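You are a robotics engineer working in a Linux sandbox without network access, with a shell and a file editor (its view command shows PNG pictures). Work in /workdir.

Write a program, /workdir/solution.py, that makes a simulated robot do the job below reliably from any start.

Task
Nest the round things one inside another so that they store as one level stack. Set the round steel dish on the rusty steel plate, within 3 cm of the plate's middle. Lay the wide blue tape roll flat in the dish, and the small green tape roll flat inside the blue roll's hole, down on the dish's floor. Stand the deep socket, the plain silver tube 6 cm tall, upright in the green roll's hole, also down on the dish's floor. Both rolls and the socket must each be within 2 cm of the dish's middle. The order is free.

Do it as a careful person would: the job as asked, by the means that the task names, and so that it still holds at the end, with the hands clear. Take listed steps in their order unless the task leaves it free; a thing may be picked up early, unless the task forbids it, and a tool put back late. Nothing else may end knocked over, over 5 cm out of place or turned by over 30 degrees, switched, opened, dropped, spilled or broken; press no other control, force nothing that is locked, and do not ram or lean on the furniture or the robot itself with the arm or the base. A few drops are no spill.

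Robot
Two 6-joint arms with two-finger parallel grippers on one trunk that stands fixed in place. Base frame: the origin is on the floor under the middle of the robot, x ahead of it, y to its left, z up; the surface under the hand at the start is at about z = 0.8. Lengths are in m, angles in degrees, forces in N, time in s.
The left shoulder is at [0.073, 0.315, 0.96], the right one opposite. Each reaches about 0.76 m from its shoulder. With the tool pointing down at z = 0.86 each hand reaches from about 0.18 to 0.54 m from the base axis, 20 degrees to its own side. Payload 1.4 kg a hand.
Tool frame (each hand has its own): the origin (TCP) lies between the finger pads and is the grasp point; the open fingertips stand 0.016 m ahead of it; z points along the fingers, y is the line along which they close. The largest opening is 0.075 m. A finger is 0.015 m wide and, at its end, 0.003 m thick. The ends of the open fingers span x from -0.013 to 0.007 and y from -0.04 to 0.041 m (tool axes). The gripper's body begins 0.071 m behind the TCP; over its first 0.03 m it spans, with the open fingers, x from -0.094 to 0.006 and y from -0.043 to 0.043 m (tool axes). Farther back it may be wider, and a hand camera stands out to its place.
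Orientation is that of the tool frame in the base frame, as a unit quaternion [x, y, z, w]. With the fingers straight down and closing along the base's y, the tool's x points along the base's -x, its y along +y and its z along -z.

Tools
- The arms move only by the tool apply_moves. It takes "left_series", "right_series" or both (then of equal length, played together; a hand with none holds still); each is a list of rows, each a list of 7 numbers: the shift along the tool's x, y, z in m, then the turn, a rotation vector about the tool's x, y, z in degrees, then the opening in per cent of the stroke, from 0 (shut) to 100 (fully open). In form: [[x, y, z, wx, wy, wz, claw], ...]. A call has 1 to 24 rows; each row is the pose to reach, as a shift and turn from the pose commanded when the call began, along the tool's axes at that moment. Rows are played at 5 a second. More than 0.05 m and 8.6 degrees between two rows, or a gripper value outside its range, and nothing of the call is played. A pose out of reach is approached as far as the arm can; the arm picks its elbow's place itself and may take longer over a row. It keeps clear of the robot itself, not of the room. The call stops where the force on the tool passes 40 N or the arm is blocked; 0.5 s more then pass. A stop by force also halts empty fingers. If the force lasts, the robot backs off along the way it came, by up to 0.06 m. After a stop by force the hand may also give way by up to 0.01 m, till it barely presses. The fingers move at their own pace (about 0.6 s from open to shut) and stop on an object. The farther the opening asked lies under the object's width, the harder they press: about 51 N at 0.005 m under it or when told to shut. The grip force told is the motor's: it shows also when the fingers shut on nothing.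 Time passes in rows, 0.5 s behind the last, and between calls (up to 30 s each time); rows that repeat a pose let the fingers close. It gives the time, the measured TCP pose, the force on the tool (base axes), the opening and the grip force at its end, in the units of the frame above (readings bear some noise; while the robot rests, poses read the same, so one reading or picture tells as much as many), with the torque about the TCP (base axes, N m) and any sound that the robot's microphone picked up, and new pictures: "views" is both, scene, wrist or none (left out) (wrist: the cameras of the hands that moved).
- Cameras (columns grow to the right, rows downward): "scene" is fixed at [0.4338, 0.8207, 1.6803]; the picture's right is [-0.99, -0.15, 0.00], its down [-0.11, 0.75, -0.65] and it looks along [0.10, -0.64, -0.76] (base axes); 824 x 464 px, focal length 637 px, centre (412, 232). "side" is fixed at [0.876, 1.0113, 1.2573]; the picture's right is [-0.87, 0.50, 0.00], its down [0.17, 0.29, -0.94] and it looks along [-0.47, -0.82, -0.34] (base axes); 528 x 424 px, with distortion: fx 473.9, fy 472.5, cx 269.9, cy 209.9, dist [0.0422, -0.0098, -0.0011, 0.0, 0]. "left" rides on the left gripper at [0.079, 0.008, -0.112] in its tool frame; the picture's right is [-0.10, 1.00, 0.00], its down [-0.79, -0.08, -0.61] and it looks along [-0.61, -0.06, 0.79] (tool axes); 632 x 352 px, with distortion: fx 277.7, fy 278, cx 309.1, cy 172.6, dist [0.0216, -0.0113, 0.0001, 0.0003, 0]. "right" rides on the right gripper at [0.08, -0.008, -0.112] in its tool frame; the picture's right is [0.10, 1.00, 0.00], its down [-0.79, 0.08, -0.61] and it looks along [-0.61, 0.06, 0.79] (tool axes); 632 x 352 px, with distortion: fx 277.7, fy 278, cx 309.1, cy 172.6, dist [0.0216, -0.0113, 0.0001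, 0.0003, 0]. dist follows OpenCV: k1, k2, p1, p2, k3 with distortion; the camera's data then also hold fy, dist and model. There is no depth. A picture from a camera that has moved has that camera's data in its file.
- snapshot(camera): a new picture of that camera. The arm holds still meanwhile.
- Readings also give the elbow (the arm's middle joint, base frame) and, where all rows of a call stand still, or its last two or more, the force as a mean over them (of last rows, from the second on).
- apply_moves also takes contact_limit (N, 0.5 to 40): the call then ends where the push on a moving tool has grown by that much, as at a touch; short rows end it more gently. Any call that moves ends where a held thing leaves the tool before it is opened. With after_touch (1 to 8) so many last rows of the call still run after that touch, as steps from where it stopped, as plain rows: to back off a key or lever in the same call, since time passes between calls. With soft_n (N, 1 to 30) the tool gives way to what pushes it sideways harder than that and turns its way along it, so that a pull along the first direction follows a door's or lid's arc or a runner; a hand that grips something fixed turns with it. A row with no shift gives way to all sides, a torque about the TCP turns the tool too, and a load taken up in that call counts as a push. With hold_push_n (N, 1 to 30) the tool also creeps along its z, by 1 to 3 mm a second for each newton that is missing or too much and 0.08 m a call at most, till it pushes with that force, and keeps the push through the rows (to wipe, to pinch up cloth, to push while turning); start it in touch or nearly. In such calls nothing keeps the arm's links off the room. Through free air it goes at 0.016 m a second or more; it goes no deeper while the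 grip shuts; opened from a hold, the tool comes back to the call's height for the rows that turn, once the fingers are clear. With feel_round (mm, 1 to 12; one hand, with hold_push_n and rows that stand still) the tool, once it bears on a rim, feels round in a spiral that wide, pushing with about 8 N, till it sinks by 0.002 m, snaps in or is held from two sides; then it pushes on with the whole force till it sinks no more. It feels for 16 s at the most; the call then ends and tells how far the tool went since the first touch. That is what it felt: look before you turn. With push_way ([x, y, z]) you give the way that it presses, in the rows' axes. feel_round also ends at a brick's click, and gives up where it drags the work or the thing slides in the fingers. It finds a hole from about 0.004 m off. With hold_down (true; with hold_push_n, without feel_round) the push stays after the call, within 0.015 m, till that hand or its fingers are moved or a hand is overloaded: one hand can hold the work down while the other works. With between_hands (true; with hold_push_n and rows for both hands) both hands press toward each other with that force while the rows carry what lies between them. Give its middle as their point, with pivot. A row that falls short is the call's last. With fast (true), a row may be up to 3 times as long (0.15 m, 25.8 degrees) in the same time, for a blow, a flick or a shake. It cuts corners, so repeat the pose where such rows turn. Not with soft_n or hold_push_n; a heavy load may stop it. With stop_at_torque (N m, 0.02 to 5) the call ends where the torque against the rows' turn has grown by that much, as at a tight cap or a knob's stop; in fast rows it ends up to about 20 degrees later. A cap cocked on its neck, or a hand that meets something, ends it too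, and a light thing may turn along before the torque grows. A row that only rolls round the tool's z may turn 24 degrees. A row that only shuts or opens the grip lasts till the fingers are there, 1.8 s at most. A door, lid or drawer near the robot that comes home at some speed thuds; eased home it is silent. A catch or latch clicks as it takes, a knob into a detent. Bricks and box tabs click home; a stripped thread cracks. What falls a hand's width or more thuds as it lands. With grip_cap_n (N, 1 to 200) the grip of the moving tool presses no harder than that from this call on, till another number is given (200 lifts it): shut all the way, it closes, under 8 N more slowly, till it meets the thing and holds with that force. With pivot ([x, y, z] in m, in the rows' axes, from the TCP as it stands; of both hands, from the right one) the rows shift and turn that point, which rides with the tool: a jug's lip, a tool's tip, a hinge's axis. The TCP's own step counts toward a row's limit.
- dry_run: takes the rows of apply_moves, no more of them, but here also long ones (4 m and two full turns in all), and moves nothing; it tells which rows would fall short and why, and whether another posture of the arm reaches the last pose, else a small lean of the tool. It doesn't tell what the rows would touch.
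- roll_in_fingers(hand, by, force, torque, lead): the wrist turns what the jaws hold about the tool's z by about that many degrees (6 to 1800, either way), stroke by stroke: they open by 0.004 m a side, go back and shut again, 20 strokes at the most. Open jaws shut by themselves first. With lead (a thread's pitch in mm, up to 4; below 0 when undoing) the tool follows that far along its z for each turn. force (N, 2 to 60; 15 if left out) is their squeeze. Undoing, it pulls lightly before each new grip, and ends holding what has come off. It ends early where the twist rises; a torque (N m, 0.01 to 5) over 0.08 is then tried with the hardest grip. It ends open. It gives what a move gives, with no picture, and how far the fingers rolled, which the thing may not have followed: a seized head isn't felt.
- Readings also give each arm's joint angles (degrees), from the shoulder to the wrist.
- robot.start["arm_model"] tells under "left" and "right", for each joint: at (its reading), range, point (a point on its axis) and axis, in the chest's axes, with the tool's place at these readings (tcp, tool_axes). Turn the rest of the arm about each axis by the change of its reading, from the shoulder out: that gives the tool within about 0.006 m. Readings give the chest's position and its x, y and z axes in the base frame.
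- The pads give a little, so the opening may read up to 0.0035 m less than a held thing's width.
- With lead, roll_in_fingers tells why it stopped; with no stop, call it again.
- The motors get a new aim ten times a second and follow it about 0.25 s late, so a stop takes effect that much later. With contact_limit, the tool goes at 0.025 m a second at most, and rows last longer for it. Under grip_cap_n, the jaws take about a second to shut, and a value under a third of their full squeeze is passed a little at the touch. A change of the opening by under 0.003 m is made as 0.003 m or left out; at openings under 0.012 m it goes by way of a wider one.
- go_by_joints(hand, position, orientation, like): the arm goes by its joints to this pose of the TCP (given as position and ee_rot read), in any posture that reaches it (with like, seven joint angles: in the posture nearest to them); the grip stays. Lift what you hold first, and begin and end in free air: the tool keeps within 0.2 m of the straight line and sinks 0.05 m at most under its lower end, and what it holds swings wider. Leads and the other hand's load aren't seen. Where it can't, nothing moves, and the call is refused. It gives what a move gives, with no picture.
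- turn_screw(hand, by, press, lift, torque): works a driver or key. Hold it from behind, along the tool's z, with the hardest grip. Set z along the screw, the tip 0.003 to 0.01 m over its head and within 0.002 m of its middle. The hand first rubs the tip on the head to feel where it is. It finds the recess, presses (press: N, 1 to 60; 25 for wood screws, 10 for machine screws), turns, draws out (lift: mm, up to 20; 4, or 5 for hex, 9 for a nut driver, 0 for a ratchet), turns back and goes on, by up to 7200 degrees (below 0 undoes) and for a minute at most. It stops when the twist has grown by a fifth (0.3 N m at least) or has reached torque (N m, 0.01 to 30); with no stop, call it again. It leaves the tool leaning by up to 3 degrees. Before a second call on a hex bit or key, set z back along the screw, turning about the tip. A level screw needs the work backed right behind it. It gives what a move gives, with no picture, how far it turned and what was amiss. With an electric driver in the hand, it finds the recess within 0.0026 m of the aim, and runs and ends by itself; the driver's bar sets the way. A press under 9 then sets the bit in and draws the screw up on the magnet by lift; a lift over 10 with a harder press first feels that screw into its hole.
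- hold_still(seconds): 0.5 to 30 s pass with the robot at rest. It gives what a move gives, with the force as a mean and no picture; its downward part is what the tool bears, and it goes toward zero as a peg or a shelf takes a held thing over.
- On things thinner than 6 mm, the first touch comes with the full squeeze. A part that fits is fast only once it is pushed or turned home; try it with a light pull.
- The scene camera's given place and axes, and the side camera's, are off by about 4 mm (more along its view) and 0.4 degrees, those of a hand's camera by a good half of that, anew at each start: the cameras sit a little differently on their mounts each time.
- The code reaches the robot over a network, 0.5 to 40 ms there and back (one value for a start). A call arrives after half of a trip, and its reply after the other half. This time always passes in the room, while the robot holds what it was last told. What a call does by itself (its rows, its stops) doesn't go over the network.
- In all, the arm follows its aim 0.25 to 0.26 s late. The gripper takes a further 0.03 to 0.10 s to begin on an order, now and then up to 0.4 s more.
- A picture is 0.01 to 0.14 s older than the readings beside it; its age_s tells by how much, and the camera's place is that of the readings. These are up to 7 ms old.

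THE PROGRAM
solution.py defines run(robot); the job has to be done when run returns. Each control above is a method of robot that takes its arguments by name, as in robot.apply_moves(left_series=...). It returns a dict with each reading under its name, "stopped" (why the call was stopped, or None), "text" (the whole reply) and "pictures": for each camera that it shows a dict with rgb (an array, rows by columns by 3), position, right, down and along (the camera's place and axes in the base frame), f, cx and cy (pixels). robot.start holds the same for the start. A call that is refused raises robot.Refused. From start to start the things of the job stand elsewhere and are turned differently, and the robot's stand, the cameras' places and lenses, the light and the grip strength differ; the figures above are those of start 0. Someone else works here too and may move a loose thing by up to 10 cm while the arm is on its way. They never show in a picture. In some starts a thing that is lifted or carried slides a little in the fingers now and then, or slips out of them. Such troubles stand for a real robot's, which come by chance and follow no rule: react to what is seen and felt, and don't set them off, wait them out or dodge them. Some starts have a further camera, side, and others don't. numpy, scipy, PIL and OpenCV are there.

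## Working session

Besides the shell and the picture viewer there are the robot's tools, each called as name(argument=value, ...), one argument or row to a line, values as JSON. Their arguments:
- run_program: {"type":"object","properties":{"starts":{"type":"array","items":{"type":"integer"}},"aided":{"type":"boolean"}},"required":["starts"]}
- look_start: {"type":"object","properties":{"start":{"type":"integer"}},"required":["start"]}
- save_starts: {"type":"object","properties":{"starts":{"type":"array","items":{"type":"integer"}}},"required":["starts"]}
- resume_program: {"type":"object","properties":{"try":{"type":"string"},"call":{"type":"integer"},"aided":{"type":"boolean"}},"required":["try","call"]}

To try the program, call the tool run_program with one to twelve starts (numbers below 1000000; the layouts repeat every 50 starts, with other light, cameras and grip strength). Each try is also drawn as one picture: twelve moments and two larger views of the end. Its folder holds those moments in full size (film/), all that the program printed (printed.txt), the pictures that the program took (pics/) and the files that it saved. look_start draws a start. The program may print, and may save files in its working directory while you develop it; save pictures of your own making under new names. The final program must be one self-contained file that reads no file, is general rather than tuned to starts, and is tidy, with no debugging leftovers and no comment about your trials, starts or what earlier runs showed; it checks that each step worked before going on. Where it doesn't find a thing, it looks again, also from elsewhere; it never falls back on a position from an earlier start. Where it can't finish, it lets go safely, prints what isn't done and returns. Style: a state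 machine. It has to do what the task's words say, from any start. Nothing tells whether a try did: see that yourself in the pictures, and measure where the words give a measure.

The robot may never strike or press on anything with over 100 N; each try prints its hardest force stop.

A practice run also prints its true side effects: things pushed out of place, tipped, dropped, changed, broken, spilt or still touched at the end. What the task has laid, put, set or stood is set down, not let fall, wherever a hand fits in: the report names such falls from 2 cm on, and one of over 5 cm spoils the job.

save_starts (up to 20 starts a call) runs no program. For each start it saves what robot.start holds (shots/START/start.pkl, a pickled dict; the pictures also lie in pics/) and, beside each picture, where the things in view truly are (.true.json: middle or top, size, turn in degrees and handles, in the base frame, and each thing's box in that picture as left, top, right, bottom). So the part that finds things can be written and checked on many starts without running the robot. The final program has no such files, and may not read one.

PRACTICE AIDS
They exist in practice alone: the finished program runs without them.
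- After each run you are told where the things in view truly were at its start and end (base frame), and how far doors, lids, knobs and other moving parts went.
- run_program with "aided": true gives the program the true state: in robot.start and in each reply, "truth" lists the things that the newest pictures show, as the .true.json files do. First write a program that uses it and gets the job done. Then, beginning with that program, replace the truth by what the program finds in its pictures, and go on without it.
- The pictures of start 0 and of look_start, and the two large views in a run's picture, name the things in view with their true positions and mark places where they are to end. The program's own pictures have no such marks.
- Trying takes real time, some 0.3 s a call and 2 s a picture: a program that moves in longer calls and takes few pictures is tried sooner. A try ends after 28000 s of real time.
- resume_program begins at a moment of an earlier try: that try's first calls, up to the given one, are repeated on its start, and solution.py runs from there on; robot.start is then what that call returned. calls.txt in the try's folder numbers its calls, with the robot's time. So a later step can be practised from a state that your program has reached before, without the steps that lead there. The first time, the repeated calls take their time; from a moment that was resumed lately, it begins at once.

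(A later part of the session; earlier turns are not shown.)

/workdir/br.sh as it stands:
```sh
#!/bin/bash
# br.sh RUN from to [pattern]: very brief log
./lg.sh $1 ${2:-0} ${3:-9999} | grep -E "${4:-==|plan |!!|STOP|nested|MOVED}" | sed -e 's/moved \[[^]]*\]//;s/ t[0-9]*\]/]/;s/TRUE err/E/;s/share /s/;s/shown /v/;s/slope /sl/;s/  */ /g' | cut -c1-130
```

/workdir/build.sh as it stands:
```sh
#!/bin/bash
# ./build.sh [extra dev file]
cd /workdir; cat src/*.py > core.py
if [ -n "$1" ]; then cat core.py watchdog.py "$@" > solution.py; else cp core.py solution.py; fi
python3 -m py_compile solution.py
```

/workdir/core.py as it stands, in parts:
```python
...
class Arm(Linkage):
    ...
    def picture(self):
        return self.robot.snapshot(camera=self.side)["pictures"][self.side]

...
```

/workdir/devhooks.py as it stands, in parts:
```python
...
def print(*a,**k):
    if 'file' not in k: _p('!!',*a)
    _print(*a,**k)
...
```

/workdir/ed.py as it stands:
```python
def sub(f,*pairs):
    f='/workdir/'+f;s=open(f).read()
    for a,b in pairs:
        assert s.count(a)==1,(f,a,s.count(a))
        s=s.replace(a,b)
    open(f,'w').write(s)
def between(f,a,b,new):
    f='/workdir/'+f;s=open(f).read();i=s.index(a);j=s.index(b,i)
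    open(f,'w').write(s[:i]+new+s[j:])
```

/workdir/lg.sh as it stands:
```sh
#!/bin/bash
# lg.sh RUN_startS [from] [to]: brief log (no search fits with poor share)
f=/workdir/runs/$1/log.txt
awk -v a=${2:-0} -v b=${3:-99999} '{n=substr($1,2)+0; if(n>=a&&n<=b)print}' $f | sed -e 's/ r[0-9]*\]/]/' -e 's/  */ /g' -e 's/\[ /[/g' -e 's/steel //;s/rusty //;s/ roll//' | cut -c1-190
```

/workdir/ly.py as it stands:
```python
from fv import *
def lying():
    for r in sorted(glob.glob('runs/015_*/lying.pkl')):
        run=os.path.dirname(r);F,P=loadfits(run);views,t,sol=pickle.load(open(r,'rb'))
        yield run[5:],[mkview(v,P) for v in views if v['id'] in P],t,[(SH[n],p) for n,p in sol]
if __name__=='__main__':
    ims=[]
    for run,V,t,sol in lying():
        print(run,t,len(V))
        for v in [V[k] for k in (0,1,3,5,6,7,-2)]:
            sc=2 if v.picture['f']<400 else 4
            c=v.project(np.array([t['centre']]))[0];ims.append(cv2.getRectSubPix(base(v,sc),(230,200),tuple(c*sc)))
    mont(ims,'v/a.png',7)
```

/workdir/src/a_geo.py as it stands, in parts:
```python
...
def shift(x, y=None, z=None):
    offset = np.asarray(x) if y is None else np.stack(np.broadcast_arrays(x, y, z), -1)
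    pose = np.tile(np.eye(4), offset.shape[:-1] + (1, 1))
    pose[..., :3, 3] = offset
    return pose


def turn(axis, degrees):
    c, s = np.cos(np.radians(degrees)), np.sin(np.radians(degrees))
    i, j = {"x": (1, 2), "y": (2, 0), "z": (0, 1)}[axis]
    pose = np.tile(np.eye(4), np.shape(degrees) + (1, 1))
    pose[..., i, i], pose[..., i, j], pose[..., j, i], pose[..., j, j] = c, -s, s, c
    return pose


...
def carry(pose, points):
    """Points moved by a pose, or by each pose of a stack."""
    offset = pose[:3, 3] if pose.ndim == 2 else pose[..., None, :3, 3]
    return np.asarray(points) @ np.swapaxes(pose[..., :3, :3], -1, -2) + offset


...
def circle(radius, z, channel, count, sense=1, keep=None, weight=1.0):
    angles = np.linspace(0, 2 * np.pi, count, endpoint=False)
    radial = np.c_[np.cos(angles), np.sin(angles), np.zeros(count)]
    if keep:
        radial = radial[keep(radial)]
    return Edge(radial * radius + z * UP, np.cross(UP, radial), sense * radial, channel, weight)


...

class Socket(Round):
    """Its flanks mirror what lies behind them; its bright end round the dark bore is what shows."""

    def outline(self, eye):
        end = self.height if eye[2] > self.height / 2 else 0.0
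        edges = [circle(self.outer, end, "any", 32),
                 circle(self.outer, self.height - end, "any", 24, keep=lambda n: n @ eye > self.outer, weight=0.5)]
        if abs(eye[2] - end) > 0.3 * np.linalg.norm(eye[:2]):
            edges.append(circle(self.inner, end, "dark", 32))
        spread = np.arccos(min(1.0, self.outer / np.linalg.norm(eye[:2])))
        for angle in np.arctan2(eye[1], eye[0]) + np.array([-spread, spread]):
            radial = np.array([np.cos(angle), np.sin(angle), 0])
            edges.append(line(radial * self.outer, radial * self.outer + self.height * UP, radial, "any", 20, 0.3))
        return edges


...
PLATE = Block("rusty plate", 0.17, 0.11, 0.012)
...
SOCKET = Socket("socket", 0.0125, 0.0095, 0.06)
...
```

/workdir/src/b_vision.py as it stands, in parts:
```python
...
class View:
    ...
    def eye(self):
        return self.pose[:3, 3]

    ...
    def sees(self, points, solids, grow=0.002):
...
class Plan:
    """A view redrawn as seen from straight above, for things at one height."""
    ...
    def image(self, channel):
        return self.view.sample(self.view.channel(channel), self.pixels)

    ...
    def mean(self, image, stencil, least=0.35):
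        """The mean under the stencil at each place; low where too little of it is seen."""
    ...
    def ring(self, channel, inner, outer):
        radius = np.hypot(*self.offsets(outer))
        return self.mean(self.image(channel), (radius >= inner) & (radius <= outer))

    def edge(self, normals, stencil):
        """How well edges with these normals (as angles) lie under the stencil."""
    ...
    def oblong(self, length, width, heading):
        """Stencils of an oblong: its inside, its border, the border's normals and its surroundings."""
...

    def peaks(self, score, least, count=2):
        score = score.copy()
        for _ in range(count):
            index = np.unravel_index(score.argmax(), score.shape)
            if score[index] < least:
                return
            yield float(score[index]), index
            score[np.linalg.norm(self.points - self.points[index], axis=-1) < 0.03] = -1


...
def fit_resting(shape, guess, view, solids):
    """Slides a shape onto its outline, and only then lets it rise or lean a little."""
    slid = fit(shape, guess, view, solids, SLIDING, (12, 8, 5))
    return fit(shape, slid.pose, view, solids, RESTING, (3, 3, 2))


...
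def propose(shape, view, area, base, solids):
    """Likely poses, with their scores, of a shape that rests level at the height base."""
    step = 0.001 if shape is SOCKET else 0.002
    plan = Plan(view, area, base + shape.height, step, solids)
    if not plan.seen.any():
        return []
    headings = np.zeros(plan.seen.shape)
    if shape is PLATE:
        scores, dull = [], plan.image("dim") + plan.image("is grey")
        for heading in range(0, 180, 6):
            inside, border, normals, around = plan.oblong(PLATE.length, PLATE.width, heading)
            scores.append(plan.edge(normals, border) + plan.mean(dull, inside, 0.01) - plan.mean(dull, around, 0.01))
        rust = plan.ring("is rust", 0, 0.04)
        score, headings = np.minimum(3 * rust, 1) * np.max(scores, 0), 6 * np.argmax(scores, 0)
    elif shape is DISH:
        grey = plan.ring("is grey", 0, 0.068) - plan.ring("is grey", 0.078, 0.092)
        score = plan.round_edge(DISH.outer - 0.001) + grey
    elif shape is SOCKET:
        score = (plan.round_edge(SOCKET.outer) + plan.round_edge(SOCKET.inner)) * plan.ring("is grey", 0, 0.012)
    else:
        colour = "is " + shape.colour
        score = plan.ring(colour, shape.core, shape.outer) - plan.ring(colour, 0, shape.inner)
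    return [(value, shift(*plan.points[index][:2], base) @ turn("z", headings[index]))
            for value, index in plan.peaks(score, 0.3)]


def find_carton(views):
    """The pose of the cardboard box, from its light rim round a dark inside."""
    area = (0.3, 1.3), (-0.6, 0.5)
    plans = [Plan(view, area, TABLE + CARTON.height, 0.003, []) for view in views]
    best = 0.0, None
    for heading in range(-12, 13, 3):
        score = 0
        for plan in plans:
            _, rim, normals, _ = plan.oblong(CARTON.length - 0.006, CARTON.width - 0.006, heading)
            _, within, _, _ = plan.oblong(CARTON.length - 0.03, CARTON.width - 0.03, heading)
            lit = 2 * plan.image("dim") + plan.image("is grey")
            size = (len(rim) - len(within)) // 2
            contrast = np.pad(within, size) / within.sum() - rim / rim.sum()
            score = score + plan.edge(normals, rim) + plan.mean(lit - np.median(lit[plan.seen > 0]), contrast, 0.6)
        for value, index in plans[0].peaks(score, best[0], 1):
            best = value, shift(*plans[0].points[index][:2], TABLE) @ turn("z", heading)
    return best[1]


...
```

View /workdir/v/a.png

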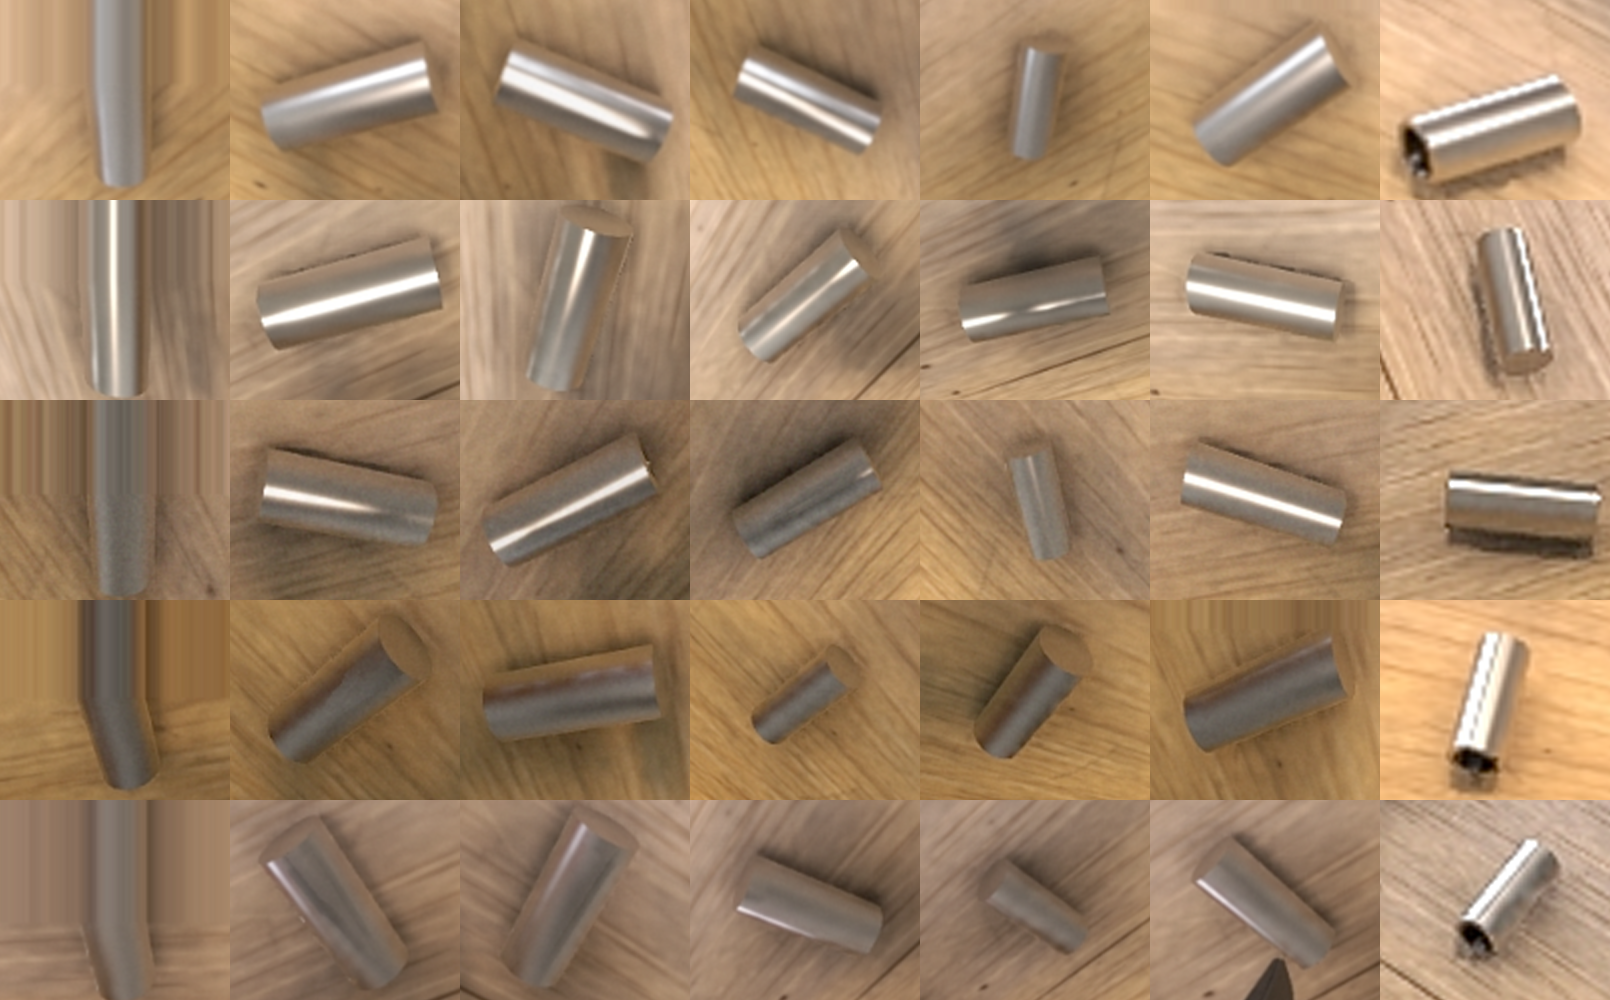

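```bash
cd /workdir && python3 - <<'E'
from ed import *
between('src/a_geo.py','class Socket(Round):','        spread = np.arccos(min(1.0, self.outer','''class Socket(Round):
    """Its flanks mirror what lies behind them; its bright top round the dark bore is what shows best."""

    def outline(self, eye):
        edges = [circle(self.outer, self.height, "any", 32), circle(self.outer, 0.0, "any", 24, weight=0.5)]
        if eye[2] - self.height > 0.3 * np.linalg.norm(eye[:2]):
            edges.append(circle(self.inner, self.height, "dark", 32))
''')
sub('src/b_vision.py',
('''    def peaks(self''','''    def oblongs(self, length, width, image):
        """How well an oblong with more of the image than round it fits at each place, and at what heading."""
        scores = []
        for heading in range(0, 180, 6):
            inside, border, normals, around = self.oblong(length, width, heading)
            scores.append(self.edge(normals, border) + self.mean(image, inside, 0.01) - self.mean(image, around, 0.01))
        return np.max(scores, 0), 6 * np.argmax(scores, 0)

    def peaks(self'''),
('''        scores, dull = [], plan.image("dim") + plan.image("is grey")
        for heading in range(0, 180, 6):
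            inside, border, normals, around = plan.oblong(PLATE.length, PLATE.width, heading)
            scores.append(plan.edge(normals, border) + plan.mean(dull, inside, 0.01) - plan.mean(dull, around, 0.01))
        rust = plan.ring("is rust", 0, 0.04)
        score, headings = np.minimum(3 * rust, 1) * np.max(scores, 0), 6 * np.argmax(scores, 0)
''','''        score, headings = plan.oblongs(PLATE.length, PLATE.width, plan.image("dim") + plan.image("is grey"))
        score *= np.minimum(3 * plan.ring("is rust", 0, 0.04), 1)
'''),
('''def find_carton(views):''','''def on_side(middle, heading):
    """The pose of the socket when it lies with its top along a heading."""
    return shift(middle) @ turn("z", heading) @ turn("y", 90) @ shift(0, 0, -SOCKET.height / 2)


def propose_lying(view, area, base, solids):
    """Likely poses, with their scores, of the socket when it has fallen over."""
    plan = Plan(view, area, base + SOCKET.outer, 0.0015, solids)
    score, headings = plan.oblongs(SOCKET.height, 2 * SOCKET.outer, plan.image("is grey"))
    return [(value, on_side(plan.points[index], headings[index] + flip))
            for value, index in plan.peaks(score, 0.4) for flip in (0, 180)]


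def find_carton(views):'''))
E
./build.sh devhooks.py; cat > ly2.py <<'E'
from ly import *
import time
for run,V,t,sol in lying():
    c=np.array(t['centre']);print(run,t['yaw'])
    for v in V:
        t0=time.time();o=[]
        if not v.sees(c[None],sol)[0]: continue
        area=np.c_[c[:2]-.16,c[:2]+.16]
        for val,g in C.propose_lying(v,area,.8,sol):
            r=C.fit_resting(C.SOCKET,g,v,sol);m=C.carry(r.pose,[0,0,.03]);e=np.linalg.norm(m-c)*1000
            o.append('%s%.2f:%.2f/%.1f'%('' if e<15 else 'F',val,r.share,r.shown)+(' e%d h%d'%(e,np.degrees(np.arctan2(r.pose[1,2],r.pose[0,2]))) if e<15 else ''))
        print('  ',v.picture['f']>400,*o,sep=' | ')
E
python3 ly2.py | cut -c1-120 | head -60
```

```text
015_start13 -129.0
   | False | 1.07:0.46/0.2 e2 h141 | 1.07:0.53/0.5 e2 h-38 | F0.86:0.17/0.2 | F0.86:0.33/0.2
   | False | 1.20:0.36/0.9 e2 h129 | 1.20:0.36/0.8 e2 h-50 | F0.53:0.09/0.4 | F0.53:0.11/0.2
   | False | 0.91:0.24/0.9 e8 h141 | 0.91:0.30/0.8 e8 h-38
   | False | 1.19:0.55/0.8 e5 h142 | 1.19:0.59/0.9 e5 h-37 | F0.54:0.22/0.4 | F0.54:0.15/0.7
   | False | 1.29:0.40/0.9 e7 h140 | 1.29:0.43/0.8 e7 h-39 | F0.51:0.17/0.3 | F0.51:0.51/0.3
   | False | 1.31:0.41/0.8 e7 h142 | 1.31:0.51/0.9 e8 h-37 | F0.53:0.00/0.1 | F0.53:0.00/0.1
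   | False | 1.02:0.31/0.9 e1 h137 | 1.02:0.50/0.8 e4 h-39 | F0.51:0.23/0.4 | F0.51:0.28/0.2
   | False | 1.03:0.41/0.9 e5 h141 | 1.03:0.36/0.8 e3 h-47 | F0.51:0.20/0.8 | F0.51:0.16/0.6
   | False | 1.08:0.44/0.7 e3 h149 | 1.08:0.46/0.8 e5 h-38 | F0.51:0.59/0.4 | F0.51:0.41/0.2
   | True | 1.03:0.87/0.8 e12 h141 | 1.03:0.80/0.9 e12 h-38 | F0.65:0.56/0.3 | F0.65:0.40/0.4
015_start30 168.0
   | False | 0.75:0.46/0.3 e5 h78 | 0.75:0.49/0.5 e5 h-101 | F0.62:0.31/0.7 | F0.62:0.39/0.5
   | False | F0.70:0.30/0.2 | F0.70:0.44/0.5 | 0.65:0.83/0.9 e2 h77 | 0.65:0.85/0.8 e2 h-102
   | False | 0.68:0.78/0.8 e2 h79 | 0.68:0.81/0.9 e2 h-101 | F0.66:0.33/0.4 | F0.66:0.68/0.3
   | False | 0.58:0.22/0.9 e6 h78 | 0.58:0.33/0.8 e6 h-101 | F0.56:0.26/0.9 | F0.56:0.30/0.8
   | False | F0.77:0.30/0.5 | F0.77:0.44/0.5 | 0.73:0.76/0.8 e2 h79 | 0.73:0.76/0.9 e2 h-100
   | False | F0.72:0.32/0.8 | F0.72:0.36/0.7 | 0.71:0.38/0.9 e3 h78 | 0.71:0.58/0.8 e2 h-105
   | False | 0.73:0.78/0.9 e0 h77 | 0.73:0.80/0.8 e0 h-102 | F0.72:0.37/0.4 | F0.72:0.21/0.5
   | False | F0.76:0.25/0.5 | F0.76:0.44/0.5 | 0.75:0.61/0.9 e2 h77 | 0.75:0.74/0.8 e2 h-102
   | False | 0.77:0.63/0.5 e2 h77 | 0.77:0.64/0.3 e2 h-102 | F0.65:0.00/0.3 | F0.65:0.00/0.1
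   | True | F0.89:0.30/0.9 | F0.89:0.60/0.8 | F0.71:0.42/0.5 | F0.71:0.37/0.4
   | True | 0.87:0.74/0.9 e9 h77 | 0.87:0.99/0.8 e9 h-102 | F0.79:0.47/0.9 | F0.79:0.40/0.8
015_start31 -30.0
   | False | 0.98:0.71/0.5 e2 h63 | 0.98:0.46/0.2 e5 h-119 | F0.48:0.33/0.8 | F0.48:0.18/0.9
   | False | 0.96:0.71/0.8 e0 h59 | 0.96:0.56/0.9 e0 h-119
   | False | 0.85:0.42/0.8 e9 h63 | 0.85:0.31/0.9 e9 h-120 | F0.63:0.41/0.1 | F0.63:0.39/0.1
   | False | 0.91:0.67/0.9 e2 h55 | 0.91:0.71/0.8 e1 h-124 | F0.52:0.63/0.3 | F0.52:0.64/0.5
   | False | 0.99:0.67/0.8 e0 h60 | 0.99:0.55/0.9 e0 h-119 | F0.50:0.23/0.9 | F0.50:0.45/0.8
   | False | 1.11:0.76/0.9 e1 h60 | 1.11:0.77/0.8 e3 h-119 | F0.86:0.15/0.2 | F0.86:0.27/0.4
   | False | 1.00:0.60/0.8 e2 h62 | 1.00:0.39/0.9 e2 h-117 | F0.55:0.33/0.8 | F0.55:0.17/0.9
   | False | 0.98:0.63/0.7 e1 h59 | 0.98:0.63/0.8 e1 h-120
   | False | 0.88:0.48/0.6 e5 h59 | 0.88:0.51/0.3 e5 h-120 | F0.49:0.26/0.8 | F0.49:0.14/0.9
   | True | 0.94:0.84/0.8 e12 h60 | 0.94:0.88/0.9 e12 h-119 | F0.75:0.95/0.3 | F0.75:0.46/0.2
   | True | 0.85:0.77/0.9 e9 h59 | 0.85:0.80/0.8 e8 h-121 | F0.80:0.53/0.9 | F0.80:0.54/0.8
015_start59 88.0
   | False | F0.88:0.00/0.1 | F0.88:0.02/0.2 | F0.85:0.00/0.1 | F0.85:0.00/0.0
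   | False | 0.89:0.36/0.9 e9 h176 | 0.89:0.42/0.8 e9 h-2 | F0.63:0.41/0.5 | F0.63:0.54/0.2
   | False | 0.95:0.55/0.9 e2 h177 | 0.95:0.62/0.8 e2 h-2 | F0.47:0.14/0.0 | F0.47:0.21/0.1
   | False | 0.99:0.70/0.8 e2 h-5 | 0.99:0.67/0.9 e2 h174 | F0.65:0.75/0.2 | F0.65:0.96/0.6
   | False | 0.77:0.46/0.9 e3 h175 | 0.77:0.62/0.8 e1 h-2 | F0.73:0.33/0.4 | F0.73:0.18/0.5
   | False | F0.82:0.30/0.9 | 0.82:0.80/0.8 e3 h-2 | F0.73:0.09/0.1 | F0.73:0.14/0.2
   | False | 0.87:0.67/0.7 e4 h177 | 0.87:0.70/0.7 e4 h-2 | F0.79:0.36/0.7 | F0.79:0.34/0.3
   | True | 1.10:0.67/0.8 e2 h179 | 1.10:0.71/0.9 e2 h-3 | 0.51:0.66/0.9 e12 h-2 | F0.51:0.38/0.8
   | True | F0.91:0.40/0.8 | F0.91:0.63/0.5 | 0.76:0.95/0.8 e3 h176 | 0.76:0.95/0.9 e3 h-2
015_start60 -83.0
   | False | F0.94:0.23/0.4 | F0.94:0.27/0.5 | F0.75:0.33/0.4 | F0.75:0.27/0.2
   | False | F0.93:0.42/0.6 | F0.93:0.55/0.3 | 0.80:0.76/0.7 e4 h7 | 0.80:0.73/0.7 e4 h-173
   | False | F0.82:0.54/0.5 | F0.82:0.68/0.3 | 0.63:0.73/0.8 e3 h7 | 0.63:0.64/0.9 e3 h-172
   | False | F0.78:0.57/0.5 | F0.78:0.54/0.5 | F0.45:0.17/0.5 | F0.45:0.40/0.5
   | False | F0.88:0.31/0.3 | F0.88:0.24/0.4 | 0.83:0.73/0.8 e3 h7 | 0.83:0.60/0.9 e3 h-172
   | False | F0.89:0.41/0.6 | F0.89:0.37/0.6 | F0.85:0.38/0.4 | F0.85:0.40/0.5
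   | False | 0.89:0.82/0.8 e2 h8 | 0.89:0.76/0.9 e2 h-172 | F0.83:0.47/0.3 | F0.83:0.26/0.4
   | False | F0.86:0.41/0.6 | F0.86:0.56/0.4 | F0.83:0.52/0.3 | F0.83:0.45/0.3
   | True | F0.99:0.60/0.8 | F0.99:0.55/0.5 | 0.77:0.84/0.9 e6 h6 | 0.77:0.81/0.8 e7 h-170
   | True | F1.02:0.38/0.9 | F1.02:0.48/0.6 | F0.99:0.58/0.9 | F0.99:0.56/0.8
```

```bash
cd /workdir
./build.sh devhooks.py; python3 rf.py 013_start0 014_start13 014_start28 014_start30 | tail -1 | cut -c1-150
```

```text
socket       n49 low 0.58 0.63 0.65 0.72 0.76 0.79 0.79 mean 0.875 err 3.17 | false n23 0.70 0.54 0.54 0.51 0.51 [('014_start13', 192, 'hand'), ('014_
```

run_program(
  starts=[16,52,56,62,69,70,76,88],
  aided=true,
)

```text
start 16: the program ran to its end; ended at 350 s after 189 calls; force stops 0; side effects: none; picture: runs/016_start16/film.png
truly, at the start (base frame, m): steel parts dish middle [0.543, 0.251, 0.821], turned 88.0 degrees; steel plate middle [0.486, 0.014, 0.806], turned 44.0 degrees; masking tape middle [0.473, -0.287, 0.812], turned 106.0 degrees; insulating tape middle [0.727, 0.231, 0.809], turned -82.0 degrees; deep socket middle [0.768, 0.065, 0.994], turned -90.0 degrees; drift punch middle [0.725, -0.178, 0.976], turned -70.0 degrees; bit brace middle [0.758, -0.415, 0.963], turned 32.0 degrees; red pail middle [0.724, -0.45, 0.98], turned -90.0 degrees; ball bearing race middle [0.71, -0.118, 0.97], turned -90.0 degrees; rusty 11 mm combination wrench middle [0.768, -0.195, 0.968], turned -2.0 degrees; 9 mm combination wrench middle [0.763, -0.165, 0.968], turned -10.0 degrees; pail handle middle [0.678, -0.581, 1.023], turned to -0.0 degrees (shut 0.0, open 237.0); screw jack middle [0.765, -0.528, 0.921], turned -90.0 degrees; rusty 11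 mm combination wrench middle [0.703, 0.002, 0.968], turned -88.0 degrees; steel tool case middle [0.767, -0.068, 0.881], turned -90.0 degrees; spark plug box middle [0.807, -0.179, 0.986], turned -60.0 degrees
truly, at the end (base frame, m): steel parts dish middle [0.484, 0.013, 0.833], turned 58.0 degrees; steel plate middle [0.486, 0.014, 0.806], turned 44.0 degrees; masking tape middle [0.482, 0.015, 0.838], turned 150.0 degrees; insulating tape middle [0.487, 0.012, 0.835], turned -109.0 degrees; deep socket middle [0.487, 0.016, 0.856], turned -89.0 degrees; pail handle middle [0.678, -0.581, 1.023], turned to -0.0 degrees (shut 0.0, open 237.0)
truly, parts that move: pail handle turns from 0 (shut) to 237 (open) degrees: -0 at the start, -0 to -0 on the way, -0 at the end; steel case lid turns from 0 (shut) to 100 (open) degrees: -0 at the start, -0 to -0 on the way, -0 at the end
All four things are nested on the plate.

start 52: the program ran to its end; ended at 395 s after 225 calls; force stops 0; side effects: none; picture: runs/016_start52/film.png
truly, at the start (base frame, m): steel parts dish middle [0.544, 0.235, 0.821], turned 49.0 degrees; steel plate middle [0.362, -0.054, 0.806], turned -145.0 degrees; masking tape middle [0.42, -0.22, 0.812], turned -90.0 degrees; insulating tape middle [0.752, 0.242, 0.809], turned -57.0 degrees; deep socket middle [0.668, 0.065, 0.994], turned -90.0 degrees; drift punch middle [0.625, -0.178, 0.976], turned -70.0 degrees; red pail middle [0.624, -0.45, 0.98], turned -90.0 degrees; ball bearing race middle [0.61, -0.118, 0.97], turned -90.0 degrees; rusty 11 mm combination wrench middle [0.603, 0.002, 0.968], turned -88.0 degrees; 3/8 in combination wrench middle [0.62, 0.001, 0.975], turned -76.0 degrees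; 10 mm combination wrench middle [0.635, 0.011, 0.968], turned -94.0 degrees; rusty 11 mm combination wrench middle [0.668, -0.195, 0.968], turned -2.0 degrees; 9 mm combination wrench middle [0.663, -0.165, 0.968], turned -10.0 degrees; pail handle middle [0.578, -0.581, 1.023], turned to -0.0 degrees (shut 0.0, open 237.0); rivet tin middle [0.67, 0.0, 0.982], turned -82.0 degrees; screw jack middle [0.665, -0.528, 0.921], turned -90.0 degrees
truly, at the end (base frame, m): steel parts dish middle [0.362, -0.057, 0.833], turned 6.0 degrees; steel plate middle [0.362, -0.054, 0.806], turned -145.0 degrees; masking tape middle [0.36, -0.057, 0.838], turned -60.0 degrees; insulating tape middle [0.36, -0.056, 0.835], turned -100.0 degrees; deep socket middle [0.359, -0.058, 0.856], turned -118.0 degrees; red pail middle [0.624, -0.45, 0.98], turned -90.0 degrees; pail handle middle [0.578, -0.581, 1.023], turned to -0.0 degrees (shut 0.0, open 237.0); screw jack middle [0.665, -0.528, 0.921], turned -90.0 degrees; drift punch middle [0.625, -0.178, 0.976], turned -70.0 degrees
truly, parts that move: pail handle turns from 0 (shut) to 237 (open) degrees: -0 at the start, -0 to -0 on the way, -0 at the end; steel case lid turns from 0 (shut) to 100 (open) degrees: -0 at the start, -0 to -0 on the way, -0 at the end
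place: the left arm stopped: stopped in row 8 (left hand): the held thing left the tool; the commanded pose is now the measured one
grasp: the left arm stopped: stopped in row 7 (left hand): the held thing left the tool; the commanded pose is now the measured one
All four things are nested on the plate.

start 56: the program ran to its end; ended at 357 s after 195 calls; force stops 0; side effects: none; picture: runs/016_start56/film.png
truly, at the start (base frame, m): steel parts dish middle [0.36, 0.412, 0.821], turned 0.0 degrees; steel plate middle [0.371, 0.053, 0.806], turned -60.0 degrees; masking tape middle [0.33, -0.161, 0.812], turned -3.0 degrees; insulating tape middle [0.75, 0.268, 0.809], turned 63.0 degrees; deep socket middle [0.668, 0.165, 0.994], turned -90.0 degrees; rusty 11 mm combination wrench middle [0.603, 0.102, 0.968], turned -88.0 degrees; 3/8 in combination wrench middle [0.62, 0.101, 0.975], turned -76.0 degrees; 10 mm combination wrench middle [0.635, 0.111, 0.968], turned -94.0 degrees; red pail middle [0.624, -0.35, 0.98], turned -90.0 degrees; bit brace middle [0.658, -0.315, 0.963], turned 32.0 degrees; rivet tin middle [0.67, 0.1, 0.982], turned -82.0 degrees; screw jack middle [0.665, -0.428, 0.921], turned -90.0 degrees; steel tool case middle [0.667, 0.032, 0.881], turned -90.0 degrees; steel case lid middle [0.667, 0.032, 0.961], turned to -0.0 degrees (shut 0.0, open 100.0); ball bearing race middle [0.61, -0.018, 0.97], turned -90.0 degrees; drift punch middle [0.625, -0.078, 0.976], turned -70.0 degrees
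truly, at the end (base frame, m): steel parts dish middle [0.373, 0.05, 0.833], turned -47.0 degrees; steel plate middle [0.371, 0.053, 0.806], turned -60.0 degrees; masking tape middle [0.37, 0.053, 0.838], turned 27.0 degrees; insulating tape middle [0.374, 0.05, 0.835], turned 17.0 degrees; deep socket middle [0.374, 0.049, 0.856], turned -106.0 degrees; pail handle middle [0.578, -0.481, 1.023], turned to -0.0 degrees (shut 0.0, open 237.0); red pail middle [0.624, -0.35, 0.98], turned -90.0 degrees; bit brace middle [0.658, -0.315, 0.963], turned 32.0 degrees; screw jack middle [0.665, -0.428, 0.921], turned -90.0 degrees
truly, parts that move: steel case lid turns from 0 (shut) to 100 (open) degrees: -0 at the start, -0 to -0 on the way, -0 at the end; pail handle turns from 0 (shut) to 237 (open) degrees: -0 at the start, -0 to -0 on the way, -0 at the end
All four things are nested on the plate.

start 62: the program ran to its end; ended at 329 s after 181 calls; force stops 0; side effects: none; picture: runs/016_start62/film.png
truly, at the start (base frame, m): steel parts dish middle [0.432, 0.33, 0.821], turned 153.0 degrees; steel plate middle [0.342, 0.087, 0.806], turned 160.0 degrees; masking tape middle [0.323, -0.137, 0.812], turned -108.0 degrees; insulating tape middle [0.699, 0.201, 0.809], turned 170.0 degrees; deep socket middle [0.618, 0.115, 0.994], turned -90.0 degrees; drift punch middle [0.575, -0.128, 0.976], turned -70.0 degrees; ball bearing race middle [0.56, -0.068, 0.97], turned -90.0 degrees; rusty 11 mm combination wrench middle [0.618, -0.145, 0.968], turned -2.0 degrees; red pail middle [0.574, -0.4, 0.98], turned -90.0 degrees; 9 mm combination wrench middle [0.613, -0.115, 0.968], turned -10.0 degrees; rusty 11 mm combination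 wrench middle [0.553, 0.052, 0.968], turned -88.0 degrees; spark plug box middle [0.657, -0.129, 0.986], turned -60.0 degrees; steel tool case middle [0.617, -0.018, 0.881], turned -90.0 degrees; 10 mm combination wrench middle [0.585, 0.061, 0.968], turned -94.0 degrees; 3/8 in combination wrench middle [0.57, 0.051, 0.975], turned -76.0 degrees; steel case lid middle [0.617, -0.018, 0.961], turned to -0.0 degrees (shut 0.0, open 100.0)
truly, at the end (base frame, m): steel parts dish middle [0.343, 0.085, 0.833], turned 106.0 degrees; steel plate middle [0.342, 0.087, 0.806], turned 160.0 degrees; masking tape middle [0.341, 0.086, 0.838], turned -75.0 degrees; insulating tape middle [0.348, 0.084, 0.835], turned 134.0 degrees; deep socket middle [0.348, 0.084, 0.856], turned -104.0 degrees; pail handle middle [0.528, -0.531, 1.023], turned to -0.0 degrees (shut 0.0, open 237.0); red pail middle [0.574, -0.4, 0.98], turned -90.0 degrees; perforated steel strip middle [0.652, -0.441, 1.027], turned -92.0 degrees; drift punch middle [0.575, -0.128, 0.976], turned -70.0 degrees; flat file middle [0.684, -0.366, 0.998], turned -92.0 degrees; rusty 11 mm combination wrench middle [0.618, -0.145, 0.968], turned -2.0 degrees
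truly, parts that move: steel case lid turns from 0 (shut) to 100 (open) degrees: -0 at the start, -0 to -0 on the way, -0 at the end; pail handle turns from 0 (shut) to 237 (open) degrees: -0 at the start, -0 to -0 on the way, -0 at the end
All four things are nested on the plate.

start 69: the program ran to its end; ended at 1334 s after 541 calls; force stops 0; side effects: spark socket tipped; spark socket was dropped, not set down; deep socket was let fall 6 cm into its place; picture: runs/016_start69/film.png
truly, at the start (base frame, m): steel parts dish middle [0.493, 0.265, 0.821], turned 1.0 degrees; steel plate middle [0.299, 0.034, 0.806], turned 65.0 degrees; masking tape middle [0.284, -0.211, 0.812], turned 177.0 degrees; insulating tape middle [0.65, 0.19, 0.809], turned -172.0 degrees; deep socket middle [0.618, 0.115, 0.994], turned -90.0 degrees; drift punch middle [0.575, -0.128, 0.976], turned -70.0 degrees; ball bearing race middle [0.56, -0.068, 0.97], turned -90.0 degrees; rusty 11 mm combination wrench middle [0.618, -0.145, 0.968], turned -2.0 degrees; 9 mm combination wrench middle [0.613, -0.115, 0.968], turned -10.0 degrees; red pail middle [0.574, -0.4, 0.98], turned -90.0 degrees; rusty 11 mm combination wrench middle [0.553, 0.052, 0.968], turned -88.0 degrees; spark plug box middle [0.657, -0.129, 0.986], turned -60.0 degrees; steel tool case middle [0.617, -0.018, 0.881], turned -90.0 degrees; 10 mm combination wrench middle [0.585, 0.061, 0.968], turned -94.0 degrees; 3/8 in combination wrench middle [0.57, 0.051, 0.975], turned -76.0 degrees; steel case lid middle [0.617, -0.018, 0.961], turned to -0.0 degrees (shut 0.0, open 100.0)
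truly, at the end (base frame, m): steel parts dish middle [0.298, 0.033, 0.833], turned -32.0 degrees; steel plate middle [0.299, 0.034, 0.806], turned 65.0 degrees; masking tape middle [0.301, 0.033, 0.838], turned -158.0 degrees; insulating tape middle [0.298, 0.033, 0.835], turned 136.0 degrees; deep socket middle [0.432, 0.326, 0.812], turned -169.0 degrees; pail handle middle [0.528, -0.531, 1.023], turned to -0.0 degrees (shut 0.0, open 237.0); red pail middle [0.574, -0.4, 0.98], turned -90.0 degrees; perforated steel strip middle [0.652, -0.441, 1.027], turned -92.0 degrees; drift punch middle [0.575, -0.128, 0.976], turned -70.0 degrees; flat file middle [0.684, -0.366, 0.998], turned -92.0 degrees
truly, parts that move: steel case lid turns from 0 (shut) to 100 (open) degrees: -0 at the start, -0 to -0 on the way, -0 at the end; pail handle turns from 0 (shut) to 237 (open) degrees: -0 at the start, -0 to -0 on the way, -0 at the end
survey: the right hand sees too little of the bench
place: the left arm stopped: stopped in row 9 (left hand): the held thing left the tool; the commanded pose is now the measured one
plan: the right arm is held back
plan: the right arm is held back
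plan: the right arm is held back
plan: the socket is not to be found
plan: the right arm is held back
plan: the right arm is held back
plan: the right arm is held back
Not in place: socket

start 70: the program ran to its end; ended at 351 s after 203 calls; force stops 0; side effects: none; picture: runs/016_start70/film.png
truly, at the start (base frame, m): steel parts dish middle [0.481, 0.344, 0.821], turned 119.0 degrees; steel plate middle [0.423, 0.014, 0.806], turned -92.0 degrees; masking tape middle [0.371, -0.24, 0.812], turned -175.0 degrees; insulating tape middle [0.752, 0.188, 0.809], turned -171.0 degrees; deep socket middle [0.668, 0.065, 0.994], turned -90.0 degrees; drift punch middle [0.625, -0.178, 0.976], turned -70.0 degrees; red pail middle [0.624, -0.45, 0.98], turned -90.0 degrees; ball bearing race middle [0.61, -0.118, 0.97], turned -90.0 degrees; rusty 11 mm combination wrench middle [0.668, -0.195, 0.968], turned -2.0 degrees; 9 mm combination wrench middle [0.663, -0.165, 0.968], turned -10.0 degrees; pail handle middle [0.578, -0.581, 1.023], turned to -0.0 degrees (shut 0.0, open 237.0); steel tool case middle [0.667, -0.068, 0.881], turned -90.0 degrees; spark plug box middle [0.707, -0.179, 0.986], turned -60.0 degrees; rusty 11 mm combination wrench middle [0.603, 0.002, 0.968], turned -88.0 degrees; steel case lid middle [0.667, -0.068, 0.961], turned to -0.0 degrees (shut 0.0, open 100.0); 3/8 in combination wrench middle [0.62, 0.001, 0.975], turned -76.0 degrees
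truly, at the end (base frame, m): steel parts dish middle [0.425, 0.013, 0.833], turned 65.0 degrees; steel plate middle [0.423, 0.014, 0.806], turned -92.0 degrees; masking tape middle [0.426, 0.016, 0.838], turned -139.0 degrees; insulating tape middle [0.426, 0.011, 0.835], turned 155.0 degrees; deep socket middle [0.427, 0.013, 0.856], turned -109.0 degrees; pail handle middle [0.578, -0.581, 1.023], turned to -0.0 degrees (shut 0.0, open 237.0); red pail middle [0.624, -0.45, 0.98], turned -90.0 degrees; drift punch middle [0.625, -0.178, 0.976], turned -70.0 degrees; perforated steel strip middle [0.702, -0.491, 1.027], turned -92.0 degrees
truly, parts that move: pail handle turns from 0 (shut) to 237 (open) degrees: -0 at the start, -0 to -0 on the way, -0 at the end; steel case lid turns from 0 (shut) to 100 (open) degrees: -0 at the start, -0 to -0 on the way, -0 at the end
All four things are nested on the plate.

start 76: the program ran to its end; ended at 371 s after 206 calls; force stops 0; side effects: none; picture: runs/016_start76/film.png
truly, at the start (base frame, m): steel parts dish middle [0.484, 0.387, 0.821], turned -13.0 degrees; steel plate middle [0.409, 0.022, 0.806], turned -176.0 degrees; masking tape middle [0.425, -0.194, 0.812], turned -61.0 degrees; insulating tape middle [0.753, 0.307, 0.809], turned -102.0 degrees; deep socket middle [0.718, 0.115, 0.994], turned -90.0 degrees; red pail middle [0.674, -0.4, 0.98], turned -90.0 degrees; drift punch middle [0.675, -0.128, 0.976], turned -70.0 degrees; ball bearing race middle [0.66, -0.068, 0.97], turned -90.0 degrees; rusty 11 mm combination wrench middle [0.718, -0.145, 0.968], turned -2.0 degrees; 9 mm combination wrench middle [0.713, -0.115, 0.968], turned -10.0 degrees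; perforated steel strip middle [0.752, -0.441, 1.027], turned -92.0 degrees; spark plug box middle [0.757, -0.129, 0.986], turned -60.0 degrees; steel case lid middle [0.717, -0.018, 0.961], turned to -0.0 degrees (shut 0.0, open 100.0); flat file middle [0.784, -0.366, 0.998], turned -92.0 degrees; rusty 11 mm combination wrench middle [0.653, 0.052, 0.968], turned -88.0 degrees
truly, at the end (base frame, m): steel parts dish middle [0.409, 0.015, 0.833], turned -53.0 degrees; steel plate middle [0.409, 0.022, 0.806], turned -176.0 degrees; masking tape middle [0.406, 0.016, 0.838], turned -17.0 degrees; insulating tape middle [0.409, 0.012, 0.835], turned -138.0 degrees; deep socket middle [0.409, 0.009, 0.856], turned -108.0 degrees; pail handle middle [0.628, -0.531, 1.023], turned to -0.0 degrees (shut 0.0, open 237.0); red pail middle [0.674, -0.4, 0.98], turned -90.0 degrees
truly, parts that move: steel case lid turns from 0 (shut) to 100 (open) degrees: -0 at the start, -0 to -0 on the way, -0 at the end; pail handle turns from 0 (shut) to 237 (open) degrees: -0 at the start, -0 to -0 on the way, -0 at the end
All four things are nested on the plate.

start 88: the program ran to its end; ended at 350 s after 193 calls; force stops 0; side effects: none; picture: runs/016_start88/film.png
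truly, at the start (base frame, m): steel parts dish middle [0.432, 0.222, 0.821], turned 72.0 degrees; steel plate middle [0.468, 0.026, 0.806], turned -166.0 degrees; masking tape middle [0.387, -0.216, 0.812], turned 106.0 degrees; insulating tape middle [0.73, 0.242, 0.809], turned -162.0 degrees; deep socket middle [0.668, 0.065, 0.994], turned -90.0 degrees; drift punch middle [0.625, -0.178, 0.976], turned -70.0 degrees; red pail middle [0.624, -0.45, 0.98], turned -90.0 degrees; ball bearing race middle [0.61, -0.118, 0.97], turned -90.0 degrees; rusty 11 mm combination wrench middle [0.603, 0.002, 0.968], turned -88.0 degrees; 3/8 in combination wrench middle [0.62, 0.001, 0.975], turned -76.0 degrees; 10 mm combination wrench middle [0.635, 0.011, 0.968], turned -94.0 degrees; rusty 11 mm combination wrench middle [0.668, -0.195, 0.968], turned -2.0 degrees; 9 mm combination wrench middle [0.663, -0.165, 0.968], turned -10.0 degrees; pail handle middle [0.578, -0.581, 1.023], turned to -0.0 degrees (shut 0.0, open 237.0); rivet tin middle [0.67, 0.0, 0.982], turned -82.0 degrees; spark plug box middle [0.707, -0.179, 0.986], turned -60.0 degrees
truly, at the end (base frame, m): steel parts dish middle [0.467, 0.022, 0.833], turned 41.0 degrees; steel plate middle [0.468, 0.026, 0.806], turned -166.0 degrees; masking tape middle [0.465, 0.024, 0.838], turned 141.0 degrees; insulating tape middle [0.468, 0.02, 0.835], turned 165.0 degrees; deep socket middle [0.469, 0.02, 0.856], turned -93.0 degrees; pail handle middle [0.578, -0.581, 1.023], turned to -0.0 degrees (shut 0.0, open 237.0); red pail middle [0.624, -0.45, 0.98], turned -90.0 degrees; drift punch middle [0.625, -0.178, 0.976], turned -70.0 degrees; ball bearing race middle [0.61, -0.118, 0.97], turned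 -90.0 degrees
truly, parts that move: pail handle turns from 0 (shut) to 237 (open) degrees: -0 at the start, -0 to -0 on the way, -0 at the end; steel case lid turns from 0 (shut) to 100 (open) degrees: -0 at the start, -0 to -0 on the way, -0 at the end
All four things are nested on the plate.
```

```bash
cd /workdir; ./br.sh 016_start69 0 45 "travel|cal|furn|!!" | head -30; ./br.sh 016_start69 130 330 "travel|plan |!!|MOVED|== (GR|PLACE)" | head -50; ./br.sh 016_start52 0 999 "plan |!!|MOVED|== (GR|PLACE)" | head -30
```

```text
[9] travel right [322.1 -77.2 911.2] tilt 0 dq [0.2 0. -0.1 0.3 -0.1 -0. ]
[11] travel right [349.2 -99.2 909.6] tilt 0 dq [-0. 0.3 -0.1 0.1 -0.1 -0. ]
[13] travel right [333.1 -24.4 897.8] tilt 15 dq [-0.2 -0.1 0.3 -0. -0.5 -0.2]
[14] !! survey: the right hand sees too little of the bench
[18] travel right [259.1 -416. 975.1] tilt 19 dq [-0.2 0.8 0.2 0. 0.2 0.2]
[23] travel right [329.5 -133.9 911.7] tilt 0 dq [-0.2 0. -0.2 0.3 0.1 -0.3]
[26] travel right [323.1 -78.9 910.3] tilt 0 dq [-0. -0.2 0.3 -0.2 -0. -0.3]
[28] travel right [350.3 -98.3 910.3] tilt 0 dq [0.1 0.3 -0.4 0.1 0.2 0.4]
[30] travel right [331.5 -23. 898.7] tilt 15 dq [0.1 -0.6 0.9 -0.6 -0.5 -0.1]
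[31] cal right views 4 bias [-0. -0. -0. -3.6 0.3 -0. ] mount [5.3 2.3 -3.4] edge 227
[33] travel right [256.9 -423.3 983.8] tilt 23 dq [-0.3 0.4 -0.3 0.4 -0.4 -0.6]
[34] travel left [327.2 334. 903. ] tilt 10 dq [-0.2 0.4 -0.3 -0.2 -0.3 -0.3]
[36] travel left [352.6 285.3 910.4] tilt 0 dq [-0.1 0.1 0. 0.3 0.1 0.2]
[38] travel left [333.5 316.1 879.8] tilt 30 dq [0. -0.3 0.1 0.1 0.1 -0.1]
[41] travel left [346. 187.3 910.6] tilt 0 dq [-0.1 0.1 -0.1 0.1 -0.2 -0.1]
[43] travel left [346.3 173.4 911.4] tilt 1 dq [0.2 0.1 -0.2 0.3 0.5 0.5]
[45] travel left [326.6 96.6 898.6] tilt 15 dq [0.1 -0.4 0.4 -0.2 -0.3 -0.2]
[130] travel right [292.7 -252.2 870.7] tilt 10 dq [0.4 0. 0.4 -0.1 -0.2 0.7]
[139] == PLACE blue
[140] travel right [325.4 -12.6 896. ] tilt 9 dq [-0. 0.1 0.3 0. 0.6 0.3]
[153] travel right [278.5 13.7 931.5] tilt 10 dq [-0.1 0.3 -0.6 0.5 -0. 0.1]
[156] travel right [257.4 -423.8 983.7] tilt 23 dq [-0.3 0.9 -0.6 0.5 -0.3 -0.7]
[158] travel left [563.7 113.6 1079. ] tilt 40 dq [0. 0.1 -0.6 0.6 -0. 0.1]
[159] plan left cost 5.4 tilt 62 spot [529.5 250. ] q [18.5 27.4 79.3 12.2 91.7 2.6]
[159] == GRASP socket
[161] travel left [593.1 121.2 1087.9] tilt 62 dq [0.1 0.1 0.1 -0. -0.1 -0.3]
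[167] == PLACE socket
[169] travel left [522.6 248.9 906.1] tilt 62 dq [0.2 0.1 -0. 0.5 0.3 0.1]
[180] travel left [274.8 56.4 928.1] tilt 10 dq [0.2 0.5 -0. 0. 0. 0.1]
[182] travel left [505.6 251.7 925.6] tilt 20 dq [0. -0.1 -0.1 -0. 0.1 0.2]
[183] plan left cost 1.8 tilt 15 spot None q [5.4 45.9 69.6 50.4 90. 6. ]
[183] == GRASP socket
[185] travel left [529.8 250.9 895.1] tilt 15 dq [-0.1 -0.2 0.1 -0.1 -0. -0.1]
[188] travel left [508.7 251.5 925.1] tilt 20 dq [0. 0.2 -0.6 0.4 0. 0.1]
[189] plan left cost 1.8 tilt 15 spot None q [5.7 46. 69.4 50.6 90. 6.4]
[189] == GRASP socket
[191] travel left [530.2 247.7 894.5] tilt 15 dq [-0.1 0.1 -0.3 0.1 -0.2 0. ]
[198] == PLACE socket
[199] !! place: the left arm stopped: stopped in row 9 (left hand): the held thing left the tool; the commanded pose is now the me
[203] travel left [275.5 53.5 930.6] tilt 10 dq [0.1 -0.2 0.5 0.1 0. 0.1]
[205] travel left [414.7 255.1 926.6] tilt 10 dq [0.2 0.2 -0.4 0.3 0.6 -0.1]
[207] travel left [420.6 253.6 926.5] tilt 10 dq [-0.2 -0.1 0.3 -0.7 -0.1 -0.4]
[209] travel left [256.3 417.6 980.3] tilt 22 dq [-0.2 -0.2 0.1 -0.2 0.1 0.2]
[213] travel left [559.9 2.3 1077. ] tilt 40 dq [-0. -0. -0.1 0.1 -0. 0.1]
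[217] travel left [547.6 -19.4 1074.4] tilt 40 dq [0.1 -0.2 0.8 -0.6 -0. 0.2]
[220] travel left [363.5 300.6 887. ] tilt 0 dq [-0. 0.1 0.3 -0. 0.1 -0.1]
[222] travel left [582.4 301.1 888.3] tilt 20 dq [0. -0.1 -0.7 0.3 -0.1 -0.3]
[225] travel left [360.2 103.7 887.8] tilt 10 dq [0.1 -0.1 0.1 -0. -0.2 0.3]
[228] travel left [255.8 415.8 980.8] tilt 21 dq [-0. -0.4 0.1 0.1 0. 0.1]
[230] travel right [364. -104. 889.4] tilt 0 dq [0.5 -0.5 0.5 -0.1 0.1 0.7]
[232] travel right [349.3 -299.9 887.1] tilt 20 dq [-0. -0.7 0.2 0.4 0.4 0.4]
[235] travel right [257.2 -424.6 986.2] tilt 24 dq [-0.3 -0.2 -0.2 -0. 0.2 -0.3]
[236] travel left [367.3 493.2 887.7] tilt 0 dq [0. 0.4 -0.4 0.4 -0.2 0. ]
[239] travel left [563.7 114. 1077.1] tilt 40 dq [0. -0.2 0.5 -0.2 0.1 -0.1]
[241] travel left [506.6 25.9 1073.2] tilt 39 dq [-0.1 0.3 -0.2 0.3 -0.6 0.3]
[244] travel left [256.7 416.3 981.7] tilt 22 dq [0. -0.6 0.1 -0.1 0.1 0.1]
[245] !! plan: the right arm is held back
[249] travel right [280.7 11.6 931. ] tilt 10 dq [-0.1 0.2 -0.1 -0.6 -0.1 -0.1]
[252] travel right [257.1 -422.2 982.7] tilt 23 dq [-0.1 0.7 -0.3 0.5 -0.4 -0.5]
[254] travel left [503.6 3.3 1076.8] tilt 40 dq [0.2 0.3 -0.5 -0.3 0.2 0.4]
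[257] travel left [254.6 415.4 978.3] tilt 21 dq [0.1 -0.5 0.7 -0.2 0.1 -0.3]
[258] !! plan: the right arm is held back
[262] travel right [279.9 14.6 933. ] tilt 10 dq [-0.2 -0.1 -0.2 -0.2 0. -0.1]
[265] travel right [256.7 -421.7 982.8] tilt 23 dq [0. 0.4 -0.1 0.4 -0.1 0.1]
[267] travel left [505.9 -1. 1078.9] tilt 41 dq [-0.1 0.4 -0.9 -0.4 -0.1 0.1]
[271] travel left [496.7 -8.3 1076.4] tilt 40 dq [-0.2 -0.4 0.6 -0.2 -0.3 -0.1]
[274] travel left [255.8 416.5 980.9] tilt 22 dq [0. -0.4 0.1 -0. 0.3 0.2]
[45] plan left cost 2.5 tilt 22 spot None q [20.1 33.9 94.7 29.8 98.5 -21.6]
[45] == GRASP dish
[54] == PLACE dish
[55] !! place: the left arm stopped: stopped in row 8 (left hand): the held thing left the tool; the commanded pose is now the mea
[63] plan left cost 2.4 tilt 22 spot None q [30.6 29.7 100.8 28.6 98. -20.5]
[63] == GRASP dish
[71] == PLACE dish
[94] MOVED green [752. 242. 809.] [724. 245. 809.] yaw -57.0 -59.0 tilt 0
[95] MOVED green [724. 245. 809.] [692. 247. 809.] yaw -59.0 -59.0 tilt 0
[96] MOVED green [692. 247. 809.] [661. 251. 809.] yaw -59.0 -58.0 tilt 0
[99] plan left cost 5.8 tilt 35 spot None q [4. 57.6 59.2 26.6 88.1 1.8]
[99] == GRASP green
[107] == PLACE green
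[125] plan right cost 2.5 tilt 10 spot None q [5.3 23.8 110.1 31.7 90.4 3.3]
[125] == GRASP blue
[132] == PLACE blue
[151] plan left cost 5.8 tilt 62 spot [586.5 200. ] q [21. 42.5 54.9 19. 89.5 3.1]
[151] == GRASP socket
[164] == PLACE socket
[181] plan left cost 2.4 tilt 25 spot None q [10.1 48.1 67. 38. 88.9 2.8]
[181] == GRASP socket
[191] !! grasp: the left arm stopped: stopped in row 7 (left hand): the held thing left the tool; the commanded pose is now the me
[198] plan left cost 2.3 tilt 20 spot None q [9.9 52.1 58.6 47.6 88.5 2.6]
[198] == GRASP socket
[209] == PLACE socket
[225] !! All four things are nested on the plate.
```

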